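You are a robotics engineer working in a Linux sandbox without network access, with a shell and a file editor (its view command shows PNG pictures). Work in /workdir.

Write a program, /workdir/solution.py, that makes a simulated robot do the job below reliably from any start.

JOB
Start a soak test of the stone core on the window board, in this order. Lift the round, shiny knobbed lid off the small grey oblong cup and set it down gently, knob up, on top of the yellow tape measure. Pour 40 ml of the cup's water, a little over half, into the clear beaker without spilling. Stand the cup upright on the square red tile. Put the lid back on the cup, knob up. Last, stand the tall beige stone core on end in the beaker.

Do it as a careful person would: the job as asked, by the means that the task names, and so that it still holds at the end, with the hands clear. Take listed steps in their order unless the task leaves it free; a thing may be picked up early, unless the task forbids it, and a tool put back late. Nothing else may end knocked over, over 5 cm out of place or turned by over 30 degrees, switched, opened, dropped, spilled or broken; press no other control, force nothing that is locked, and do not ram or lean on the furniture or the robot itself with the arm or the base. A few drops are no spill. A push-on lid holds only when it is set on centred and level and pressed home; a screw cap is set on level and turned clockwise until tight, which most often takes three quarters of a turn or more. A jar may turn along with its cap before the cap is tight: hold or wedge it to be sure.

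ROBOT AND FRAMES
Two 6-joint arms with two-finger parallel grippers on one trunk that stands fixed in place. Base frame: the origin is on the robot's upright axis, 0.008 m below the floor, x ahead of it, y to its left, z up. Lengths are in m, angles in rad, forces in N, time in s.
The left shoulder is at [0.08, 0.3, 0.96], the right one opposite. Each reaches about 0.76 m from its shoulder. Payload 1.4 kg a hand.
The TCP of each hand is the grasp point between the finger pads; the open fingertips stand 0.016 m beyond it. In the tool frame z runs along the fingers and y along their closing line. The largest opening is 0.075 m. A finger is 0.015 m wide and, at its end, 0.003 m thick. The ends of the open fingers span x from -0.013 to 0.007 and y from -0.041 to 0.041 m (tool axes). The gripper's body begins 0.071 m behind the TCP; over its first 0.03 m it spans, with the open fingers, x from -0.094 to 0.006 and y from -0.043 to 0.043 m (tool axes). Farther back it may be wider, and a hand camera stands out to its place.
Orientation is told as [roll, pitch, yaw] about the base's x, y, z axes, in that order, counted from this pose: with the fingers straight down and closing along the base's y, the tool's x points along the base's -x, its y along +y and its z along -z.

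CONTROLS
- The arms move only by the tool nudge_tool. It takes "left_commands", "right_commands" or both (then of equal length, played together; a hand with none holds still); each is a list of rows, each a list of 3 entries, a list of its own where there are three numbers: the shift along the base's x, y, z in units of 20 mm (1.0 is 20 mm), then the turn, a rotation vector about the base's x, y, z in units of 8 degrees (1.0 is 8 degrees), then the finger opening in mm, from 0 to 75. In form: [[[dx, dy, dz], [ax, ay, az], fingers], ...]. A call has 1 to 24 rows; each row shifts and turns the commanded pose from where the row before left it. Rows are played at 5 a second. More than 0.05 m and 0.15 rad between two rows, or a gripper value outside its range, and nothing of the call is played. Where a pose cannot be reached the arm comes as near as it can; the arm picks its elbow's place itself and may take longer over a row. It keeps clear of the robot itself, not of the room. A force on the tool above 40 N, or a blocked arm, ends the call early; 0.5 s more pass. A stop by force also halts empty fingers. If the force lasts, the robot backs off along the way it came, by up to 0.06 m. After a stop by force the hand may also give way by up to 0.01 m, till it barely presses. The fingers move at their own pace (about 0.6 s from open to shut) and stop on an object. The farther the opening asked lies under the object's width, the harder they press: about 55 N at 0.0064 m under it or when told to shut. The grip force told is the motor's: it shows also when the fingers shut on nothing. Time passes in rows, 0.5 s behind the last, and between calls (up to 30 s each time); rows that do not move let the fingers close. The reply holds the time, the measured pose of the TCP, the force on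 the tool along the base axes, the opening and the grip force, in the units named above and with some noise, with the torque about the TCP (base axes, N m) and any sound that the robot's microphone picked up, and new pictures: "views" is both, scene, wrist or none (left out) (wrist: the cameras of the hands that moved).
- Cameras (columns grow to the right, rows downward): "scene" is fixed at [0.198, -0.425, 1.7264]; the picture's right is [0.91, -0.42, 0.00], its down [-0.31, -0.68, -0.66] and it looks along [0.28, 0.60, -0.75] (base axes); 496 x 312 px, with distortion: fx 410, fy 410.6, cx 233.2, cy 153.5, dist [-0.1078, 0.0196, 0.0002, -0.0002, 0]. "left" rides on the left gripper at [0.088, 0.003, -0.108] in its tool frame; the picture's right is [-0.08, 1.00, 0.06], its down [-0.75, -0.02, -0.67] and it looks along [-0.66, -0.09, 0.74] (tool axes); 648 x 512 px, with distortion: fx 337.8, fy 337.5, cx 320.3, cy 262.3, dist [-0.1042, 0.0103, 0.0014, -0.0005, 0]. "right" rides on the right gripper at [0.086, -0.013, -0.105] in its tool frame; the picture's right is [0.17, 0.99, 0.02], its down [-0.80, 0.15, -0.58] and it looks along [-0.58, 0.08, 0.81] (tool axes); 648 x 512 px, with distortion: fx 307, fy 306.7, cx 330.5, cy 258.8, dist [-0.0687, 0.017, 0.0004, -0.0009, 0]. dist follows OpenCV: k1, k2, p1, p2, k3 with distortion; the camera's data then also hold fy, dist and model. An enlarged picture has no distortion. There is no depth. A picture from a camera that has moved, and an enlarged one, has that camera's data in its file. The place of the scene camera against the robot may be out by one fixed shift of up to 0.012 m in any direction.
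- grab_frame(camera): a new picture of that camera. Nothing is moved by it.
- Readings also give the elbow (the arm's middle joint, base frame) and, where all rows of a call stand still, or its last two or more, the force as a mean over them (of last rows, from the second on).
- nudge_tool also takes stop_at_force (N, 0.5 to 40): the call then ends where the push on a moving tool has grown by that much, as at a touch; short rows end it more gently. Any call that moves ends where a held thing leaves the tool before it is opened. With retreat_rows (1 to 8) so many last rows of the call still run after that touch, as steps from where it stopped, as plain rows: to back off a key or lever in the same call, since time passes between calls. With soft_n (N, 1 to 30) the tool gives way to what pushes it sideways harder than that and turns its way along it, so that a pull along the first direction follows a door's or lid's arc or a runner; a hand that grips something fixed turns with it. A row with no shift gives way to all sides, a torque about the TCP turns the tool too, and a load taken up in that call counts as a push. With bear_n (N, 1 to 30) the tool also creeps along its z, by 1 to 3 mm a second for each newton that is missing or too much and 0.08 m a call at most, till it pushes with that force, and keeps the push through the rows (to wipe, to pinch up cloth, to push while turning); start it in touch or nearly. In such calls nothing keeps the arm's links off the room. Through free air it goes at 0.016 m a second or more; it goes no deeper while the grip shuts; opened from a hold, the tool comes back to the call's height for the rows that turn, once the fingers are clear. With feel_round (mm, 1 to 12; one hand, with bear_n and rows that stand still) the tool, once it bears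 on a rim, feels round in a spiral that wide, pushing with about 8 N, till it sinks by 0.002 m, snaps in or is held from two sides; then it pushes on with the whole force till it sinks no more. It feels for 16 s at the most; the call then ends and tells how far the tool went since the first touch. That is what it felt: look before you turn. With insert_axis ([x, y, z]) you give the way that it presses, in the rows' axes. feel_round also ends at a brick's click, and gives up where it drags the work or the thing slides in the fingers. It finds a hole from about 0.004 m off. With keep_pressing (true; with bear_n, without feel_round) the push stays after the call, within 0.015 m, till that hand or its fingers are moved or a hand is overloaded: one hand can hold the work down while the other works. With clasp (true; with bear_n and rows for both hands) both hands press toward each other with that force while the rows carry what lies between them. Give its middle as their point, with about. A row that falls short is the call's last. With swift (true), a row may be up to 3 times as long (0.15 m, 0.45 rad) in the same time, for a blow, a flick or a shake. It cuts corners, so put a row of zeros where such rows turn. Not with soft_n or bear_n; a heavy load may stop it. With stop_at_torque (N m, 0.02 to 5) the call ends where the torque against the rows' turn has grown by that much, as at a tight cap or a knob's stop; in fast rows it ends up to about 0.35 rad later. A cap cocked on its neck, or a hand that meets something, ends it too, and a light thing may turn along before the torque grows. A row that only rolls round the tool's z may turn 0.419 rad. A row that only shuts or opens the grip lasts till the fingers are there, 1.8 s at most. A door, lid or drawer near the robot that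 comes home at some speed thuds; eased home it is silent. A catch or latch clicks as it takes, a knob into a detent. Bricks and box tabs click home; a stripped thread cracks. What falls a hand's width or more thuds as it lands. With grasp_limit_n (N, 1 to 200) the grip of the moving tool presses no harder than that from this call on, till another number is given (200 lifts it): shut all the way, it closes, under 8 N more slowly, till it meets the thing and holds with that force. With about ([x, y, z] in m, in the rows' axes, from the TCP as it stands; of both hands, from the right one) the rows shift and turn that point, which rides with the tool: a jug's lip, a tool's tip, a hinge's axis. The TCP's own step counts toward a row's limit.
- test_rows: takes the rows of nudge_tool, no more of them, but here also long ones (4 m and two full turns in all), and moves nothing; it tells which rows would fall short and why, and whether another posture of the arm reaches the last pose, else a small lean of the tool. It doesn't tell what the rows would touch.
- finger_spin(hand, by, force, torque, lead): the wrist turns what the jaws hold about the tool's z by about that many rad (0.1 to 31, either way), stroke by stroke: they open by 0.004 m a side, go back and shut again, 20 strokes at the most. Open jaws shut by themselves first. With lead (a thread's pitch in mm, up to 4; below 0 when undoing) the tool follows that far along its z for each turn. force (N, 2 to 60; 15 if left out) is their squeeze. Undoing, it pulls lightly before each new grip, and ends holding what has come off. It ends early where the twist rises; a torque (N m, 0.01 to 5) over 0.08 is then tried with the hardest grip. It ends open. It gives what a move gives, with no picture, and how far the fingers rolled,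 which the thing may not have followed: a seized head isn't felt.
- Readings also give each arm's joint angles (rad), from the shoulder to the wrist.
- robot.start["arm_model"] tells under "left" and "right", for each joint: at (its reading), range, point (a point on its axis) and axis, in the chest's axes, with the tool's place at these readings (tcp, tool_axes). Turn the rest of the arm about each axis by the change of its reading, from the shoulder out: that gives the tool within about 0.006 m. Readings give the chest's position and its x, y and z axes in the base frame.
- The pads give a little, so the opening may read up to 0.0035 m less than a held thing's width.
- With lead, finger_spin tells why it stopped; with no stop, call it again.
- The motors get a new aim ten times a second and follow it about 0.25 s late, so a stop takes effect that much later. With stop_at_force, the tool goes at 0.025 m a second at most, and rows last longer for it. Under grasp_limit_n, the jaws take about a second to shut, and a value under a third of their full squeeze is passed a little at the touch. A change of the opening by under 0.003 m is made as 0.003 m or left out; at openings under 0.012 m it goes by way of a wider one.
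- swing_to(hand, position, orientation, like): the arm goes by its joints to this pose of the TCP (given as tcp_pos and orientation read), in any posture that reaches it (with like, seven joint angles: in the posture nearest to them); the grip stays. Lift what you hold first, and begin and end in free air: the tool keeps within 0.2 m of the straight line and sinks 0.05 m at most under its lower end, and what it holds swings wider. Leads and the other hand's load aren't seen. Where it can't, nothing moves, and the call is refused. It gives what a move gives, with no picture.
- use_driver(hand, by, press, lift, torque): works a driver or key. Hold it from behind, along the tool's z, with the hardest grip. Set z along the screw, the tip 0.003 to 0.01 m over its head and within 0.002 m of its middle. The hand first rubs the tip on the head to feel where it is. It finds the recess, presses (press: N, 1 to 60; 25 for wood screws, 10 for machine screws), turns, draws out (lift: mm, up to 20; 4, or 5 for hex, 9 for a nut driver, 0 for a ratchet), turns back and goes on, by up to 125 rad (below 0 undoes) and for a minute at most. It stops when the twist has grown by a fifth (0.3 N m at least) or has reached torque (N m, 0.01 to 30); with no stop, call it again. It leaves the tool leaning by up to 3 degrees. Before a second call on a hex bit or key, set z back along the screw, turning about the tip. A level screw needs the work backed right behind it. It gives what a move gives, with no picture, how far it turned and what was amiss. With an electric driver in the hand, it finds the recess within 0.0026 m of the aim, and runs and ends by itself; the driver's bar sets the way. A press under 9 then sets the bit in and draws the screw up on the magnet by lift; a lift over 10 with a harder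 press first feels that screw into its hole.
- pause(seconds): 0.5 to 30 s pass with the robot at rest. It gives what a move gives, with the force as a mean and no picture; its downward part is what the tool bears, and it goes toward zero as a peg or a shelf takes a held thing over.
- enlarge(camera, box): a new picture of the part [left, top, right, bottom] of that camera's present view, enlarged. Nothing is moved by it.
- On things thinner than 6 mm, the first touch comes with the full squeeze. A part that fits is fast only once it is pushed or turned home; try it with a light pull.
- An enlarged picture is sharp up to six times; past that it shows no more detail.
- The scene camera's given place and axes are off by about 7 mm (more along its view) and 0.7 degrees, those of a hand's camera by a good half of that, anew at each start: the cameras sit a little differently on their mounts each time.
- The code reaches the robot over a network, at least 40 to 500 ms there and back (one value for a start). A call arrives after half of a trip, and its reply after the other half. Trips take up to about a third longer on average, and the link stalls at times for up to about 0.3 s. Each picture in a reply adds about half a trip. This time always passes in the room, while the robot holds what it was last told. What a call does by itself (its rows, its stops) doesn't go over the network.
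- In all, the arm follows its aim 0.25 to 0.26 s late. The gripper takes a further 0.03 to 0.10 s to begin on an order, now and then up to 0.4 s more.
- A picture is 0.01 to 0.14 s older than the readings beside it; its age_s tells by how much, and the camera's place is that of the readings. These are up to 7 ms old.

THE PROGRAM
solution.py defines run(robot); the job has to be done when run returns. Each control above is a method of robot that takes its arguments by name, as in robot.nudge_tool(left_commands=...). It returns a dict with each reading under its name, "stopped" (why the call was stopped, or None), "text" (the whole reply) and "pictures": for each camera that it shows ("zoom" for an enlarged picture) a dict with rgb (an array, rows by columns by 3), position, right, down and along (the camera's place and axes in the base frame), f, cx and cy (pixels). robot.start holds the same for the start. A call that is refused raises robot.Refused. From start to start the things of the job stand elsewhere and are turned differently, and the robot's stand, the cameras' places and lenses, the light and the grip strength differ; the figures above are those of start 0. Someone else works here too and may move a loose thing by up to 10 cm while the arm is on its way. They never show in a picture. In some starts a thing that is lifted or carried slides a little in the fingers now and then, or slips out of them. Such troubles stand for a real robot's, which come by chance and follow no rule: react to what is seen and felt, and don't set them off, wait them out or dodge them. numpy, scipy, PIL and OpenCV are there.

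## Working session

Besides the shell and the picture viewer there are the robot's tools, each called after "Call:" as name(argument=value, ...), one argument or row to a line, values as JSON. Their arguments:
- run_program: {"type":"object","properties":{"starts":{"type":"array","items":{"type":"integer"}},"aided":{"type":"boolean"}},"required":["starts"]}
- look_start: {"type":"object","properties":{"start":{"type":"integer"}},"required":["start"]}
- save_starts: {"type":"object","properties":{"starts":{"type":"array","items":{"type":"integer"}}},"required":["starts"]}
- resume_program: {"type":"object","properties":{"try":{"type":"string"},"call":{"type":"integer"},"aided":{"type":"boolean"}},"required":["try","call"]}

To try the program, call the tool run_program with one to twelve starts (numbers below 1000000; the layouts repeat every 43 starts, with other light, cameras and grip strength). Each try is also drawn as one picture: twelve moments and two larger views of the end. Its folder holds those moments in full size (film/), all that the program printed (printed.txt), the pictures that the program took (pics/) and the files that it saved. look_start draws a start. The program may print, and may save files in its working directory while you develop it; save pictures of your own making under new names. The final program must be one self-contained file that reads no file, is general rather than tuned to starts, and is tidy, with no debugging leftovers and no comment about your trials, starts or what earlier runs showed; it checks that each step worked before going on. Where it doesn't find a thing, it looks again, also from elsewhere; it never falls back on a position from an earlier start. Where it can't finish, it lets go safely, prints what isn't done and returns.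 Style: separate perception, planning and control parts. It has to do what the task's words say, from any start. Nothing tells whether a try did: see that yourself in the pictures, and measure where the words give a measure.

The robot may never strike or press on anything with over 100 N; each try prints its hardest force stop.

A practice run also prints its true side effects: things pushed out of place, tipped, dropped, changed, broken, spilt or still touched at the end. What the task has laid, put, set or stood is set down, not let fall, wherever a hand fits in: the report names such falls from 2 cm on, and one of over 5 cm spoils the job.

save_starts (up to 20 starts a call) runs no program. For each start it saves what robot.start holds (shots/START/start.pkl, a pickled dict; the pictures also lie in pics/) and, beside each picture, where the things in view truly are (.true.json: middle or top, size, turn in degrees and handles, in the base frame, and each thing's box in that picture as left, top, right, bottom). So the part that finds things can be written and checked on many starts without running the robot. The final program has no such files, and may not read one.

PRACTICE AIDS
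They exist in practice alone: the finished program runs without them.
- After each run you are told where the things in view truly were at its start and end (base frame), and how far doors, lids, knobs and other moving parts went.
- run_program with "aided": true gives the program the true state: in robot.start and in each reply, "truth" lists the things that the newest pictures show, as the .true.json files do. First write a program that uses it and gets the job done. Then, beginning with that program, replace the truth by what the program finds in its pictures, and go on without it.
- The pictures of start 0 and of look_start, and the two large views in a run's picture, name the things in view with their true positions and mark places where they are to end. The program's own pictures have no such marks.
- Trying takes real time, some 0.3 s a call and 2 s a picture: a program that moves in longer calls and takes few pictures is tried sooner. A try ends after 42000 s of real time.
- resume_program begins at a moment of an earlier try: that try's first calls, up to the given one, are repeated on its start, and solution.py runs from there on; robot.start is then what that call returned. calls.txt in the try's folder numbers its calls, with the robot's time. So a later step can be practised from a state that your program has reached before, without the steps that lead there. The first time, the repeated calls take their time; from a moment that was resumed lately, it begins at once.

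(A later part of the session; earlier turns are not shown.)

View /workdir/runs/036_start297/film.png

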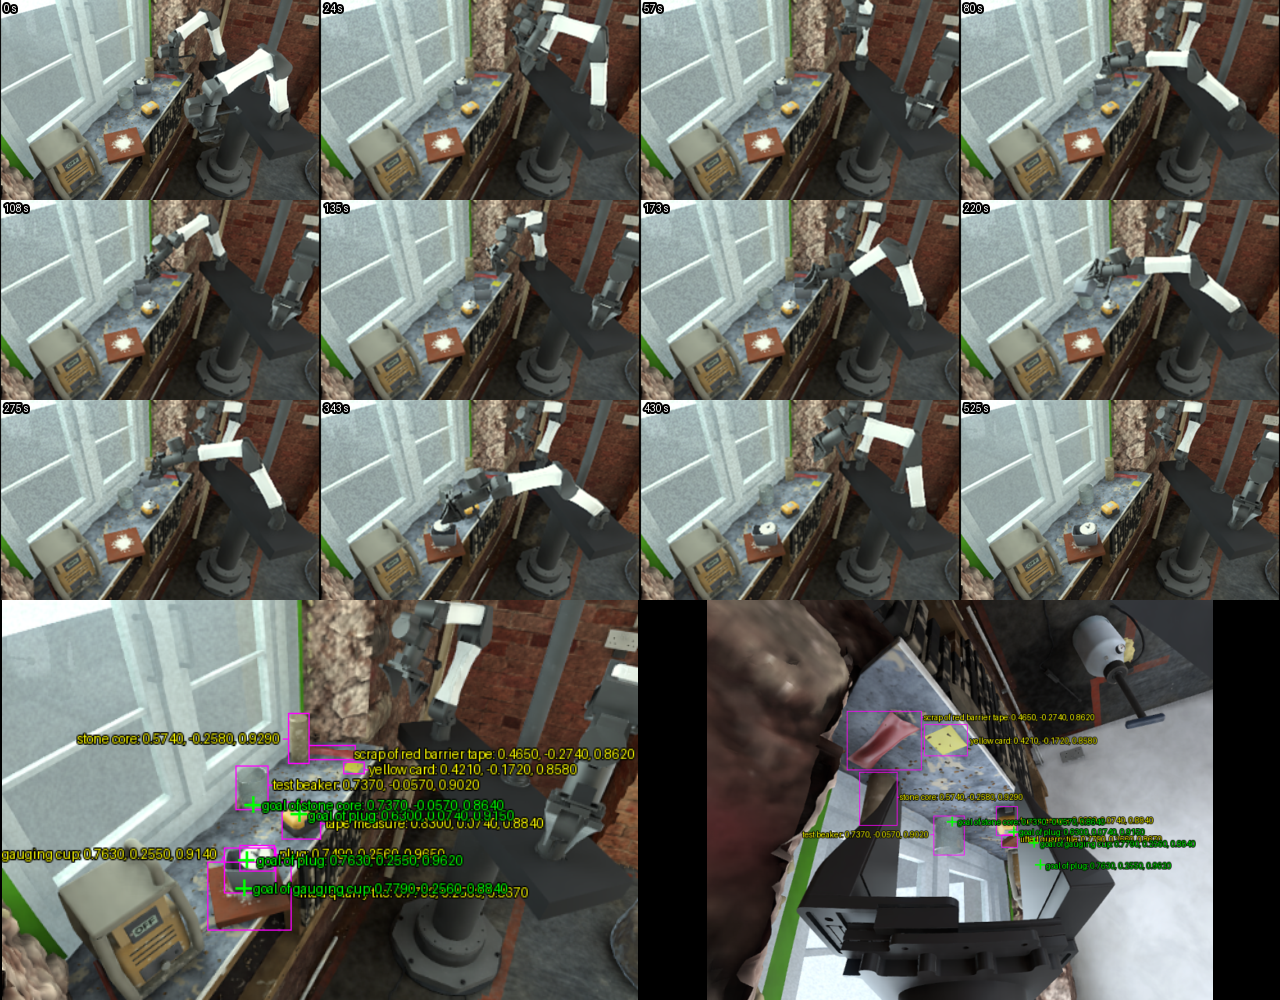

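```bash
cd /workdir && cut -c1-230 runs/036_start297/trace.txt | sed -n 330,375p; cat dev/spy.py | head -120
```

```text
[204 356s]    mv l 10 at [ 671  246 1009] err [ 0.5 -0.5 -4.3] [ 0.1  0.2 -0. ] open 33.2
[204 356s] >> left inspect lid cpu 45
[205 356s]    look +lid 100/69 [-18.   -1.3   0. ] +cup 59/77 [-6.1 -1.4  1. ] +tile 65/97 [ 1.2 -0.5  1. ]
[205 356s]      vs truth lid [18 -9  4] cup [-4 -8  5] tile [-6 -8  4]
[205 356s] >> left inspect lid cpu 49
[206 356s]    look +lid 85/66 [-11.7  -0.8  -0.6] +cup 53/71 [-1.5  0.5  0.7] +tile 65/97 [0.4 0.  1. ]
[206 356s]      vs truth lid [ 17 -10   3] cup [-5 -8  4] tile [-6 -8  4]
[206 356s] >> left inspect cup cpu 52
[207 356s]    look +lid 86/67 [-12.    0.2  -0.4] +cup 53/75 [-0.7 -0.3  0.7] +tile 65/96 [ 0.2 -0.   1. ]
[207 356s]      vs truth lid [ 17 -10   3] cup [-5 -8  4] tile [-6 -8  4]
[207 356s] >> left inspect tape measure cpu 54
[208 368s]    mv l 6 at [609 181 988] err [ 0.5  0.3 -4.7] [-0.2  0.2  0.2] open 33.2
[209 368s]    look +lid 100/72 [-20.2   1.8   0.5] +cup 58/80 [-0.2 -0.1  0.8] +tape 100/88 [-0.8  0.4 -1.1] +beak 77/75 [-0.4 -0.2  0.5] +tile 86/95 [-0.   0.1  1.1]
[209 368s]      vs truth lid [15 -8  4] cup [-5 -8  4] tape [-6 -7  3] beak [ -6 -10   4] tile [-6 -8  5]
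[209 368s] >> left inspect core cpu 55
[210 373s]    mv l 10 at [ 469   -9 1109] err [0.7 0.  2.3] [-0.5 -0.4 -0.2] open 33.2
[211 373s]    look +core 100/95 [ 1.  -0.1 -0.2] +beak 100/76 [ 0.6  0.6 -0.4]
[211 373s]      vs truth core [-8 -9  4] beak [-6 -9  3]
[211 373s] >> left inspect beaker cpu 56
[212 373s]    look +core 100/94 [-0.1 -0.  -0. ] +beak 100/74 [-0.2  0.1 -0.1]
[212 373s]      vs truth core [-8 -9  4] beak [-6 -9  3]
[212 373s] >> left inspect tile cpu 57
[213 377s]    mv l 8 at [ 510  166 1047] err [ 2.3  3.3 -2.1] [ 0.  -0.  -0.1] open 33.2
[214 377s]    look +lid 86/66 [-17.7  -0.1  -0.3] +cup 66/80 [1.3 0.3 0. ] +tape 100/93 [-0.6  0.1 -0.6] +beak 100/73 [-0.1 -0.5  0.2] +tile 85/94 [1.1 0.2 0.3]
[214 377s]      vs truth lid [14 -6  3] cup [-5 -8  4] tape [-6 -7  4] beak [-6 -9  4] tile [-5 -8  4]
[214 377s] >> left inspect lid cpu 59
[215 377s]    look +lid 87/64 [-15.2  -2.4  -0.4] +cup 66/80 [0.9 0.3 0. ] +tape 100/91 [-0.3  0.2 -0.5] +beak 100/74 [ 0.9 -0.6  0.1] +tile 85/93 [0.6 0.2 0.4]
[215 377s]      vs truth lid [12 -6  3] cup [-5 -8  4] tape [-6 -7  4] beak [-6 -9  3] tile [-5 -8  4]
[215 377s] >> left inspect cup cpu 62
[216 377s]    look +lid 87/64 [-13.9  -2.2  -0.3] +cup 65/78 [0.6 0.1 0.2] +tape 100/85 [ 0.  -0.  -0.5] +beak 100/75 [ 0.5 -0.3  0.2] +tile 85/94 [0.4 0.1 0.4]
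[216 377s]      vs truth lid [11 -6  3] cup [-5 -8  4] tape [-6 -7  4] beak [-6 -9  4] tile [-5 -8  4]
[216 377s] >> left inspect tape measure cpu 63
[217 377s]    look +lid 87/64 [-12.9  -2.1  -0.3] +cup 65/81 [0.9 0.2 0. ] +tape 100/87 [-0.   0.  -0.5] +beak 100/75 [-0.3  0.2  0.3] +tile 85/91 [0.3 0.1 0.4]
[217 377s]      vs truth lid [10 -6  3] cup [-4 -8  4] tape [-6 -7  4] beak [-6 -9  4] tile [-5 -8  4]
[217 377s] >> left inspect core cpu 65
[218 389s]    mv l 8 at [ 469   -8 1109] err [-0.5  0.5  2.1] [-0.8 -0.3  0.3] open 33.2
[219 389s]    look +core 100/94 [-0.   0.  -0.1] +beak 100/74 [ 0.2  0.4 -0.4]
[219 389s]      vs truth core [-8 -9  4] beak [-6 -9  3]
[219 389s] >> left inspect beaker cpu 66
[220 389s]    look +core 100/93 [-0.1  0.1 -0.1] +beak 100/75 [-0.3  0.2 -0.2]
[220 389s]      vs truth core [-8 -9  4] beak [-6 -9  3]
[220 389s] >> left inspect tile cpu 67
[221 394s]    mv l 8 at [ 510  166 1047] err [ 1.1  1.9 -2.2] [ 0.2 -0.  -0.1] open 33.2
[222 394s]    look +lid 86/67 [-11.   -2.   -0.4] +cup 66/78 [0.8 0.1 0.1] +tape 100/85 [-0.   0.  -0.5] +beak 100/73 [ 0.4 -0.8  0.2] +tile 85/90 [ 0.4 -0.1  0.5]
[222 394s]      vs truth lid [ 9 -6  3] cup [-4 -8  4] tape [-6 -7  4] beak [-6 -9  4] tile [-5 -8  4]
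[222 394s] >> left inspect lid cpu 69
import pickle as _pk, time as _tm, traceback as _tb
cv2.setNumThreads(1)
np.set_printoptions(precision=1,suppress=True,linewidth=220)
_LOG=open('trace.txt','w'); _REC=open('rec.pkl','wb'); _ST=dict(n=0,t=0,pic=0,truth={},job=None)
def _say(*a): print('[%d %.0fs]'%(_ST['n'],_ST['t']),*a,file=_LOG,flush=True)
class _Spy:
    def __init__(s,robot): s.robot=robot; s.start=robot.start; s.Refused=robot.Refused; _pk.dump(('start',{},dict(robot.start)),_REC)
    def __getattr__(s,name):
        def call(**k):
            r=getattr(s.robot,name)(**k); _ST['n']+=1; _ST['t']=r.get('time_s',_ST['t']); _pk.dump((name,k,dict(r)),_REC); _REC.flush()
            for t in r.get('truth') or []:
                o=_ST['truth'].get(t['name']); _ST['truth'][t['name']]=t; j=_ST['job']
                held=[_N[h.held.name] for h in j.hands if h.held]
                if o and not o.get('held') and t['name'] not in held and norm(np.subtract(t['centre'],o['centre']))>.004: _say('!! TRUE MOVE',t['name'],o['centre'],t['centre'],t.get('tilt'))
                t['held']=t['name'] in held
            if r.get('stopped'): _say('!! STOPPED',r['stopped'],[l for l in r['text'].split('\n') if not l.startswith(('left','right','chest'))])
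            elif 'leant' in r.get('text','') or 'out of reach' in r.get('text','') or 'sound' in r.get('text',''): _say('!! TEXT',[l for l in r['text'].split('\n') if not l.startswith(('left','right','chest'))])
            return r
        return call
_N={'lid':'plug','cup':'gauging cup','tape measure':'tape measure','core':'stone core','beaker':'test beaker','tile':'lifted quarry tile'}
def _wrap(cls,name,after):
    f=getattr(cls,name)
    def g(self,*a,**k):
        r=f(self,*a,**k); after(self,r,*a,**k); return r
    setattr(cls,name,g)
def _announce(cls,name):
    f=getattr(cls,name)
    def g(self,*a,**k):
        _say('>>',getattr(self,'side',''),name,*[getattr(x,'thing',x).name for x in a if isinstance(x,(Thing,Move))],'cpu %.0f'%_tm.process_time())
        try: return f(self,*a,**k)
        except Trouble as e: _say('!! TROUBLE in',name,e); raise
    setattr(cls,name,g)
for _n in 'take put pour measure_water inspect back_off let_go'.split(): _announce(Hand,_n)
def _sent(self,r,c,**k):
    e=step_between(self.aim,self.tool); q=self.errors.nominal.inverse(self.command)[0]
    _say('   mv',self.side[0],len(c),'at',np.int32(self.aim[:3,3]*1000),'err',e[:3]*1000,e[3:]/DEG,'open %.1f'%(1000*self.posture.opening))
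    _pk.dump(('joints',dict(side=self.side,n=len(c),cmd=q,read=self.posture.joints,way=self.way,trim=self.trim,load=self.load,t=_ST['t']),{}),_REC)
_wrap(Arm,'_send',_sent)
_FITS=[]
_wrap(OutlineFitter,'fit',lambda self,r,frame:_FITS.append((self.outline,r,frame)))
def _looked(self,seen):
    o=[]
    H=[x for x in _FITS if self.held and x[0]==self.held.shape.outline]
    if len(H)>1: b=max(H,key=lambda x:x[1].merit); _FITS[:len(H)]=[H[0]]+[(b[0],b[1],H[0][2])]*(b is not H[0])
    for ol,f,fr in _FITS:
        for t in self.scene.things:
            if ol==t.shape.outline and f.shown>.2: o.append('%s%s %d/%d %s%s'%('H:' if t is self.held else '+' if t in seen else '?' if t.missing else '.',t.name[:4],100*f.shown,100*f.support,(f.pose-fr)[:3,3]*1000,step_between(fr,f.pose)[3:]/DEG if t is self.held else ''))
    _FITS.clear(); _say('   look',*o)
    if _ST['truth']:
        o=[]
        for t in seen+[self.held]*bool(self.held):
            T=_ST['truth'].get(_N[t.name])
            if T: o.append('%s %s%s'%(t.name[:4],np.int32(np.round(((t.foot+t.top)/2-T['centre'])*1000)),' tilt %.1f/%d'%(lean(t.pose)/DEG,T['tilt']) if t is self.held else ''))
        _say('     vs truth',*o)
_wrap(Hand,'look',_looked)
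_al=Board.align
def _align(self,view,*a):
    t=view.tool; ok=_al(self,view,*a); e=step_between(t,view.tool)
    if not ok or norm(e[:3])>.0007: _say('     align',ok,e[:3]*1000,e[3:]/DEG)
    return ok
Board.align=_align
_wrap(Tactics,'next_move',lambda self,m,*a:_say('== move',m.arm.side,m.thing.name,'to',m.place.base.name if m.place.base else 'spot','pitch %.0f cost %.1f'%(180-lean(m.hold.grasp)/DEG,m.cost)))
_wrap(Hand,'measure_water',lambda self,v,*a:_say('== water %.1f'%(v/ML)))
def run(robot):
    try:
        _ST['job']=j=Job(_Spy(robot)); j.run()
    except Exception: _say(_tb.format_exc()); print(_tb.format_exc()[-500:])
    _say('end cpu %.0f'%_tm.process_time())
```

```bash
cd /workdir && cat src/40_finding.py src/25_things.py
```

```text
# ======================================================================================
# Perception: finding the things
# ======================================================================================

def stencil(mark, yaw):
    """The grain of a turned ring, to lay over the overhead grain."""
    corners = mark @ about(2, yaw).T
    points, tangents, _ = edge_points([(corners, np.roll(corners, -1, 0), 0)], 0.0005)
    half = int(abs(corners[:, :2]).max() / COARSE.step) + 3
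    columns, rows = np.round(points[:, :2] / COARSE.step).astype(int).T + half
    directions = doubled(tangents).mean(0) - doubled(tangents)
    image = np.zeros((2 * half + 1, 2 * half + 1, 2), np.float32)
    np.add.at(image, (rows, columns), directions / len(points))
    return cv2.GaussianBlur(image, (0, 0), 0.6)


def spot(shape, views, foot, area, count):
    """The likeliest poses of an upright shape with its foot at a height, by its marks."""
    yaws = [0] if shape.round else np.arange(0, 180, 7.5) * DEG
    scores = np.zeros((len(yaws), *area.shape), np.float32)
    for mark in shape.rings(shape.marks):
        edges = cv2.split(overhead_grain(views, foot + mark[0, 2]))
        for score, yaw in zip(scores, yaws):
            for image, kernel in zip(edges, cv2.split(stencil(mark, yaw))):
                score += cv2.filter2D(image, -1, kernel, borderType=cv2.BORDER_CONSTANT)
    best = scores.max(0)
    rows, columns = np.nonzero(area & (best == cv2.dilate(best, np.ones((9, 9)))))
    return [pose(COARSE.places(np.array([columns[k], rows[k]]), foot),
                 about(2, yaws[scores[:, rows[k], columns[k]].argmax()]))
            for k in np.argsort(-best[rows, columns])[:count]]


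def spot_round(shape, view, places, screens, count):
    """The likeliest poses of a round shape at the places, by its whole outline in one view."""
    places = places[view.lens.frames(view.project(places + shape.height / 2 * UP))]
    if len(places):
        frames = pose(places, about(2, bearing(places - view.eye)))
        points, tangents, _ = shape.outline(apply(inv(frames), view.eye).mean(0))
        points, tips = (apply(frames, each[::3]) for each in (points, points + tangents))
        found = sample(grain(view.tones, 2), view.project(points))
        found = (found * doubled(view.normals(points, tips - points))).sum(2)
        scores = (found * view.sees(points, screens)).sum(1)
        for _ in range(count):
            yield frames[scores.argmax()]
            scores[norm(places - places[scores.argmax()], axis=1) < 0.012] = -np.inf


def gauge(view, cup):
    """The water in the upright cup by the highest waterline in a view, and how clear that is."""
    freedoms = np.diag([0.001, 0.001, 0.001, 0.002, 0.002, 0.01])
    frame = OutlineFitter(cup.shape.outline, [view], freedoms).refine(cup.pose).pose
    levels, scores = np.arange(HOLLOW.FLOOR + 0.001, 0.6 * HOLLOW.RIM, 0.0002), []
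    for level in levels:
        corners = HOLLOW.waterline(level)
        points, tangents, shades = edge_points([(corners, np.roll(corners, -1, 0), -1)], 0.001)
        seen = HOLLOW.shows(apply(inv(frame), view.eye), points) & view.sees(apply(frame, points))
        scores.append(0)
        if seen.sum() >= 15:
            outline = apply(frame, points[seen]), tangents[seen] @ frame[:3, :3].T, shades[seen]
            probe = EdgeProbe(view, outline, 4)
            telling = probe.slopes(cup.foot, np.eye(6)[[2]])[:, 0]**2
            scores[-1] = np.average(probe.nearest(np.zeros(seen.sum()), 1.2)[1], weights=telling)
    peaks = find_peaks(scores, height=max(0.2, 0.6 * max(scores)), prominence=0.05)[0]
    return (HOLLOW.volume(levels[peaks[-1]]), scores[peaks[-1]]) if len(peaks) else (0.0, 0.0)


def slides(view, shape, grip, count):
    """The likeliest poses of a shape that has slid far between the fingers."""
    def score(frame):
        points, tangents, _ = shape.outline(apply(inv(frame), view.eye))
        points, tangents = apply(frame, points), tangents @ frame[:3, :3].T
        return len(points) and np.mean(
            sample(edges, view.project(points)[None]) * doubled(view.normals(points, tangents)))

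    edges, up = grain(view.tones, 4), grip[:3, 2]
    ahead, down, tilt = grid(np.arange(-0.018, 0.019, 0.006), np.arange(-0.012, 0.029, 0.004),
                             np.arange(-24, 25, 4) * DEG)
    moved = shifted(grip, np.outer(ahead, np.cross([0, 1, 0], up)) - np.outer(down, up))
    return sorted(pose(rotation=about(1, tilt)) @ moved, key=score)[-count:]


def seat(view, thing, grip):
    """A held thing's pose in the tool frame: as it was, unless a view shows that it slid.

    None if it doesn't show near there.
    """
    view, shape = view.carried_to(np.eye(4)), thing.shape
    freedoms = np.diag([0.004, 0.0005, 0.004, 0.015, 0.06, 0.015])
    freedoms[3:, :3] = np.cross(freedoms[3:, 3:], grip[:3, 3])
    fitter = OutlineFitter(shape.outline, [view], freedoms)
    fit = fitter.fit(grip)
    if fit.merit < 0.4:
        far = max(map(fitter.fit, slides(view, shape, grip, 8)), key=lambda each: each.merit)
        fit = far if far.merit > fit.merit + 0.13 else fit
    if fit.merit < (0.15 if shape is LID else 0.25):
        return None
    # An edge is easily taken for its neighbour: the less clear a fit, the more it has to gain.
    unmoved = OutlineFitter(shape.outline, [view], freedoms / 15).refine(grip)
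    return fit.pose if unmoved.merit < fit.merit**2 else grip


class Scene:
    """The things on the board, kept up to date from every view."""

    def __init__(self, board):
        self.board = board
        self.tile = Thing("tile", TILE, 0.85)
        self.core = Thing("core", CORE, 0.7, mass=0.68)
        self.tape = Thing("tape measure", TAPE, 0.64)
        self.beaker = Thing("beaker", BEAKER, 0.48)
        self.lid = Thing("lid", LID, 0.6, mass=0.09)
        self.cup = Thing("cup", CUP, 0.55, mass=0.16)
        self.things = [self.lid, self.cup, self.tape, self.core, self.beaker, self.tile]

    def screens(self, *ignored):
        """What may hide a thing."""
        return [solid for thing in self.things
                if not (thing.missing or thing in ignored or thing is self.beaker)
                for solid in thing.solids()]

    def obstacles(self, *ignored):
        """What a hand has to keep clear of."""
        frame, tall = self.board.frame, (-0.4, 0.9)
        left = max(apply(inv(frame) @ thing.pose, thing.shape.corners)[:, 1].max()
                   for thing in self.things)
        board = box((-0.005, 0.5), (0, 1.4), (-0.4, 0))
        window = box((BOARD_DEPTH, 0.6), (0, 1.4), tall)
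        reveal = np.r_[box([0.06], (-0.7, 0.03), tall), box([0.3], (-0.7, 0.14), tall)]
        clutter = box((0.02, 0.3), (left + 0.005, 1.4), (0, 0.27))
        solids = [Solid(apply(frame, part)) for part in (board, window, reveal, clutter)]
        for thing in self.things:
            if thing.missing:
                solids.append(self._whereabouts(thing))
            elif thing not in ignored:
                solids += thing.solids()
        return solids

    def _whereabouts(self, thing):
        """Where a missing thing may stand: near its last place, or without one all over."""
        heights = 0, thing.shape.height
        if thing.foot.any():
            return Solid(thing.foot + np.vstack([ring(z, 0.13, count=12) for z in heights]))
        return Solid(apply(self.board.frame, box((0, BOARD_DEPTH), (0, 1.4), heights)))

    def overlooks(self, eyes, thing):
        """Whether camera places are high enough to tell a thing from a window frame."""
        return eyes[..., 2] > self.board.height + thing.shape.height + 0.02

    def discover(self, views):
        """Find all things in views from all round, and the size of the tape measure."""
        tape = self.tape
        for tape.shape in (TAPE.scaled(1.0), TAPE.scaled(1.08), TAPE):
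            for thing in [self.beaker, *self.things]:
                if thing.missing:
                    self.find(thing, views)
        if not tape.missing:
            fits = {}
            for tape.shape in map(TAPE.scaled, np.arange(0.94, 1.13, 0.015)):
                fits[tape.shape] = self._fitter(tape, views).refine(self._grounded(tape))
            tape.shape = max(fits, key=lambda shape: fits[shape].score)
            tape.pose = fits[tape.shape].pose

    def find(self, thing, views):
        """Look for a thing at its last place and all over the board; tell whether it was found."""
        if not self.overlooks(views[-1].eye, thing):
            return False
        fitter = self._fitter(thing, views)
        if thing is not self.core and not self.beaker.missing:
            # The beaker's edges mustn't pass for those of something behind it.
            fitter.screens += self.beaker.solids()
        area = self.board.covers(COARSE.plane(self.board.height), 0.005)
        fits = [fitter.refine(frame) for foot in self._footings(thing)
                for frame in spot(thing.shape, views, foot, area, 3)]
        fits.append(fitter.fit(self._grounded(thing)))
        if thing is self.core and len(views) == 1:
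            places = Chart(0.006).plane(self.board.height)
            places = places[self.board.covers(places, 0.02)]
            fits += map(fitter.fit, spot_round(CORE, views[0], places, fitter.screens, 6))
        fits = [fit for fit in fits if fit.shown > 0.5 and fit.support > thing.least]
        if thing is self.lid:
            knob = self._fitter(replace(thing, shape=KNOB), views)
            fits = [fit for fit in fits if knob.refine(fit.pose).support > 0.45]
        if fits:
            thing.pose, thing.missing = max(fits, key=lambda fit: fit.score).pose, False
        return bool(fits)

    def update(self, view, held=None):
        """Learn from a new view; gives the things that it showed."""
        self.board.align(view, self.screens())
        seen = [thing for thing in self.things if thing is not held and self.check(thing, view)]
        off = self.lid.foot - self.tape.top
        if not self.lid.missing and self.lid is not held and abs(off[2]) < 0.002:
            # The tape measure hardly shows under the lid, which marks its place instead.
            self.tape.pose = shifted(self.tape.pose, off * (norm(off) > 0.025))
            self.tape.missing = False
        return seen

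    def check(self, thing, view):
        """Follow a thing in a view; tell whether it was seen."""
        if thing.missing:
            return self.find(thing, [view])
        fit = self._fitter(thing, [view]).fit(self._grounded(thing))
        # A far or low view tells little about how far off a thing stands.
        sight = thing.foot - view.eye
        doubt = 1 - min(0.5 * sight[2] / (sight @ sight), 1, key=abs)**2
        away = about(2, bearing(sight))[:, 0]
        frame = shifted(fit.pose, doubt * away * (away @ (thing.foot - fit.pose[:3, 3])))
        in_place = norm(frame[:3, 3] - thing.foot) < 0.007
        least = thing.least - in_place * (0.12 + doubt * max(thing.least - 0.5, 0))
        if fit.shown > (0.3 if in_place else 0.5) and fit.support > least:
            if fit.shown > 0.36:
                thing.pose = frame
            return True
        # An outline of which only parallel sides show has no support, however clear they are.
        thing.missing = fit.shown > 0.5 and not (in_place and fit.score > 0.55)
        return thing.missing and self.find(thing, [view])

    def _fitter(self, thing, views):
        freedoms = np.diag([0.005, 0.005, 0.0003, 0, 0, 0 if thing.shape.round else 0.08])
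        return OutlineFitter(thing.shape.outline, views, freedoms, self.screens(thing))

    def _footings(self, thing):
        """The heights at which a thing may stand."""
        tile, cup = TILE.height, CUP.height
        rises = {self.lid: [cup, self.tape.shape.height, tile + cup, 0, tile],
                 self.cup: [0, tile], self.core: [0, BEAKER_FLOOR]}
        return self.board.height + np.array(rises.get(thing, [0]))

    def _grounded(self, thing):
        """A thing's pose, set upright on the nearest footing."""
        footings = self._footings(thing)
        foot = footings[abs(footings - thing.foot[2]).argmin()]
        return pose([*thing.foot[:2], foot], about(2, bearing(thing.pose[:3, 0])))
# ======================================================================================
# Models of the things
# ======================================================================================

def ring(height, half_length, half_width=None, radius=None, count=40):
    """A level circle, or a level oblong with round corners."""
    half_width, radius = half_width or half_length, radius or half_length
    angles = (np.arange(count) + 0.5) * 2 * np.pi / count
    outward = np.c_[np.cos(angles), np.sin(angles)]
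    corners = np.sign(outward) * [half_length - radius, half_width - radius]
    return np.c_[corners + radius * outward / np.cos(np.pi / count), np.full(count, height)]


def edge_points(edges, spacing):
    """Points, tangents and shades along groups of straight edges, each (begins, ends, shade).

    The shade is 1 if an edge is lighter on its right, -1 if on its left, 0 if that isn't known.
    """
    begins, ends = (np.vstack([group[k] for group in edges]) for k in (0, 1))
    shades = np.concatenate([np.full(len(group[0]), group[2]) for group in edges])
    lengths = norm(ends - begins, axis=1)
    run = np.cumsum(lengths)
    places = np.arange(spacing / 2, lengths.sum(), spacing)
    edge = np.searchsorted(run, places)
    tangents = (ends - begins)[edge] / lengths[edge, None]
    return ends[edge] - (run[edge] - places)[:, None] * tangents, tangents, shades[edge]


class Shape:
    """A thing's form, with the origin in the middle of its foot and x along its length.

    Each convex part is a stack of rings (mm). Lines are rings that show from above besides the
    parts' contours, each with its shade: 1 if it is lighter outside. Marks are the rings that
    the thing is first spotted by. The bulk is the room that it takes, if more than its parts.
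    """

    def __init__(self, parts, lines, marks, bulk=None, size=1.0):
        self.parts, self.lines, self.marks, self.bulk, self.size = parts, lines, marks, bulk, size
        self.meshes = [self.rings(part) for part in parts]
        self.hulls = [self.rings(part, 12).reshape(-1, 3) for part in bulk or parts]
        self.corners = np.vstack(self.hulls)
        self.skin = skin(self.corners, 0.03)
        self.height = self.corners[:, 2].max()
        self.round = len(marks[0]) == 2

    def rings(self, rows, count=40):
        return np.array([ring(*np.multiply(row, self.size / 1000), count=count) for row in rows])

    def scaled(self, size):
        return Shape(self.parts, self.lines, self.marks, self.bulk, size)

    def outline(self, eye):
        """Points, tangents and shades of the edges that show from the eye."""
        edges = [(*pair, 0) for mesh in self.meshes for pair in self._contour(mesh, eye)]
        edges += [(line, np.roll(line, -1, 0), shade)
                  for line, shade in zip(self.rings(self.lines), self.lines.values())
                  if eye[2] > line[0, 2]]
        return edge_points(edges, 0.0025)

    @staticmethod
    def _contour(mesh, eye):
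        beside = np.roll(mesh, -1, 1)
        normals = np.cross((beside - mesh)[1:], np.diff(mesh, axis=0))
        facing = (normals * (eye - mesh[1:])).sum(-1) > 0
        bands = np.vstack([eye[2] < mesh[0, :, 2], facing, eye[2] > mesh[-1, :, 2]])
        level, rising = bands[1:] != bands[:-1], facing != np.roll(facing, 1, 1)
        return (mesh[level], beside[level]), (mesh[:-1][rising], mesh[1:][rising])


LID = Shape([[(0.3, 33.7), (4, 34), (6.5, 28), (8.5, 6)], [(9, 4), (17, 4)],
             [(17.4, 5), (19.5, 9.4), (25, 9.4), (27, 6)]], {(4.2, 33.7): -1}, [(4, 34)])
KNOB = Shape(LID.parts[1:], {}, LID.marks)
CUP = Shape([[(0, 39.3, 19.3, 5), (1.5, 42.7, 22.7, 8.3), (5, 44.2, 24.2, 9.8),
              (73.8, 50, 30, 11), (75, 49.2, 29.2, 10.2)]],
            {(74.7, 47.5, 27.5, 8.5): 1}, [(75, 48.7, 28.7, 10)])
BEAKER = Shape([[(0, 37.4), (89.5, 41)]],
               {(89.5, 37.5): 1, (89.5, 41): -1, (2.6, 35.1): -1}, [(89.5, 39.2), (2.6, 35.1)])
CORE = Shape([[(0, 27), (2.7, 27.7), (142.5, 27.7), (145, 25.2)]], {}, [(143, 27.3)])
TILE = Shape([[(0, 75, 75, 3), (17, 75, 75, 3), (19.5, 73, 73, 3)]], {}, [(18, 74.5, 74.5, 3)])
TAPE = Shape([[(21.2, 26, 17.1, 4.7), (25.6, 34.6, 25.7, 12.2), (34.3, 38, 29.1, 15.9),
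               (39.3, 38, 29.1, 15.9), (48, 34.6, 25.7, 12.2), (52.5, 26, 17.1, 4.7)]],
             {(53.6, 13.7, 13.7, 1): 0}, [(53.6, 13.7, 13.7, 1), (42, 37.5, 28.7, 14)],
             [[(0, 30, 22, 6), (9, 39, 30, 15), (39.3, 38, 29.1, 15.9), (48, 34.6, 25.7, 12.2),
               (52, 26, 17.1, 4.7)]], 1.04)
SEARCHED = Shape([[(0, 80), (90, 80)]], {}, [(0, 80)])
BEAKER_FLOOR = 0.003


@dataclass(eq=False)
class Thing:
    """A thing of the job. While it is missing, its pose is where it was last seen.

    It counts as seen where its outline has the least support. Its mass is in kg. Its poor eyes
    are the camera places from which it didn't show well.
    """
    name: str
    shape: Shape
    least: float
    mass: float = 0.0
    pose: np.ndarray = field(default_factory=pose)
    missing: bool = True
    poor_eyes: list = field(default_factory=list)

    @property
    def foot(self):
        return self.pose[:3, 3]

    @property
    def top(self):
        return apply(self.pose, self.shape.height * UP)

    @property
    def middle(self):
        return (self.foot + self.top) / 2

    @contextmanager
    def supposed(self, frame):
        """Let it stand elsewhere for a while, in thought."""
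        self.pose, real = frame, self.pose
        try:
            yield
        finally:
            self.pose = real

    def solids(self, frame=None):
        """Its parts, where it stands or at another pose."""
        return [Solid(apply(self.pose if frame is None else frame, hull))
                for hull in self.shape.hulls]


class Hollow:
    """The inside of the cup, in the cup's frame."""

    FLOOR, RIM, SLOPE = 0.003, 0.075, 0.084

    def __init__(self):
        self.rim = self.waterline(self.RIM)
        self.mouth = Solid(np.r_[self.rim - 0.01 * UP, self.rim + 0.01 * UP])

    def waterline(self, level):
        inward = (self.RIM - level) * self.SLOPE
        return ring(level, 0.0475 - inward, 0.0275 - inward, 0.0085 - inward / 5)

    def volume(self, level, up=UP):
        """The volume under a level, which is counted along the direction that is up."""
        rings = np.array([self.waterline(self.FLOOR), self.rim])
        begins, ends = np.r_[rings, rings], np.r_[rings[::-1], np.roll(rings, 1, 1)]
        first, second = begins @ up - level, ends @ up - level
        cut = first * second < 0
        shares = first[cut] / (first - second)[cut]
        wet = np.r_[rings[rings @ up < level], begins[cut] + shares[:, None] * (ends - begins)[cut]]
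        return ConvexHull(wet, qhull_options="QJ").volume if len(wet) else 0.0

    def tilt_for(self, volume, side, head):
        """The tilt toward a side at which so much water stands that high over the lip."""
        def surplus(tilt):
            up = (about(1, tilt) @ about(2, -side))[2]
            return volume - self.volume((self.rim @ up).min() + head, up)

        return brentq(surplus, 25 * DEG, 88 * DEG, xtol=1e-4)

    def shows(self, eye, points):
        """Whether points in it show through its mouth."""
        rise = np.maximum(eye[..., 2:], self.RIM + 1e-3) - points[..., 2:]
        crossings = points + (eye - points) * (self.RIM - points[..., 2:]) / rise
        return self.mouth.distance(crossings) < -0.002


HOLLOW = Hollow()
```

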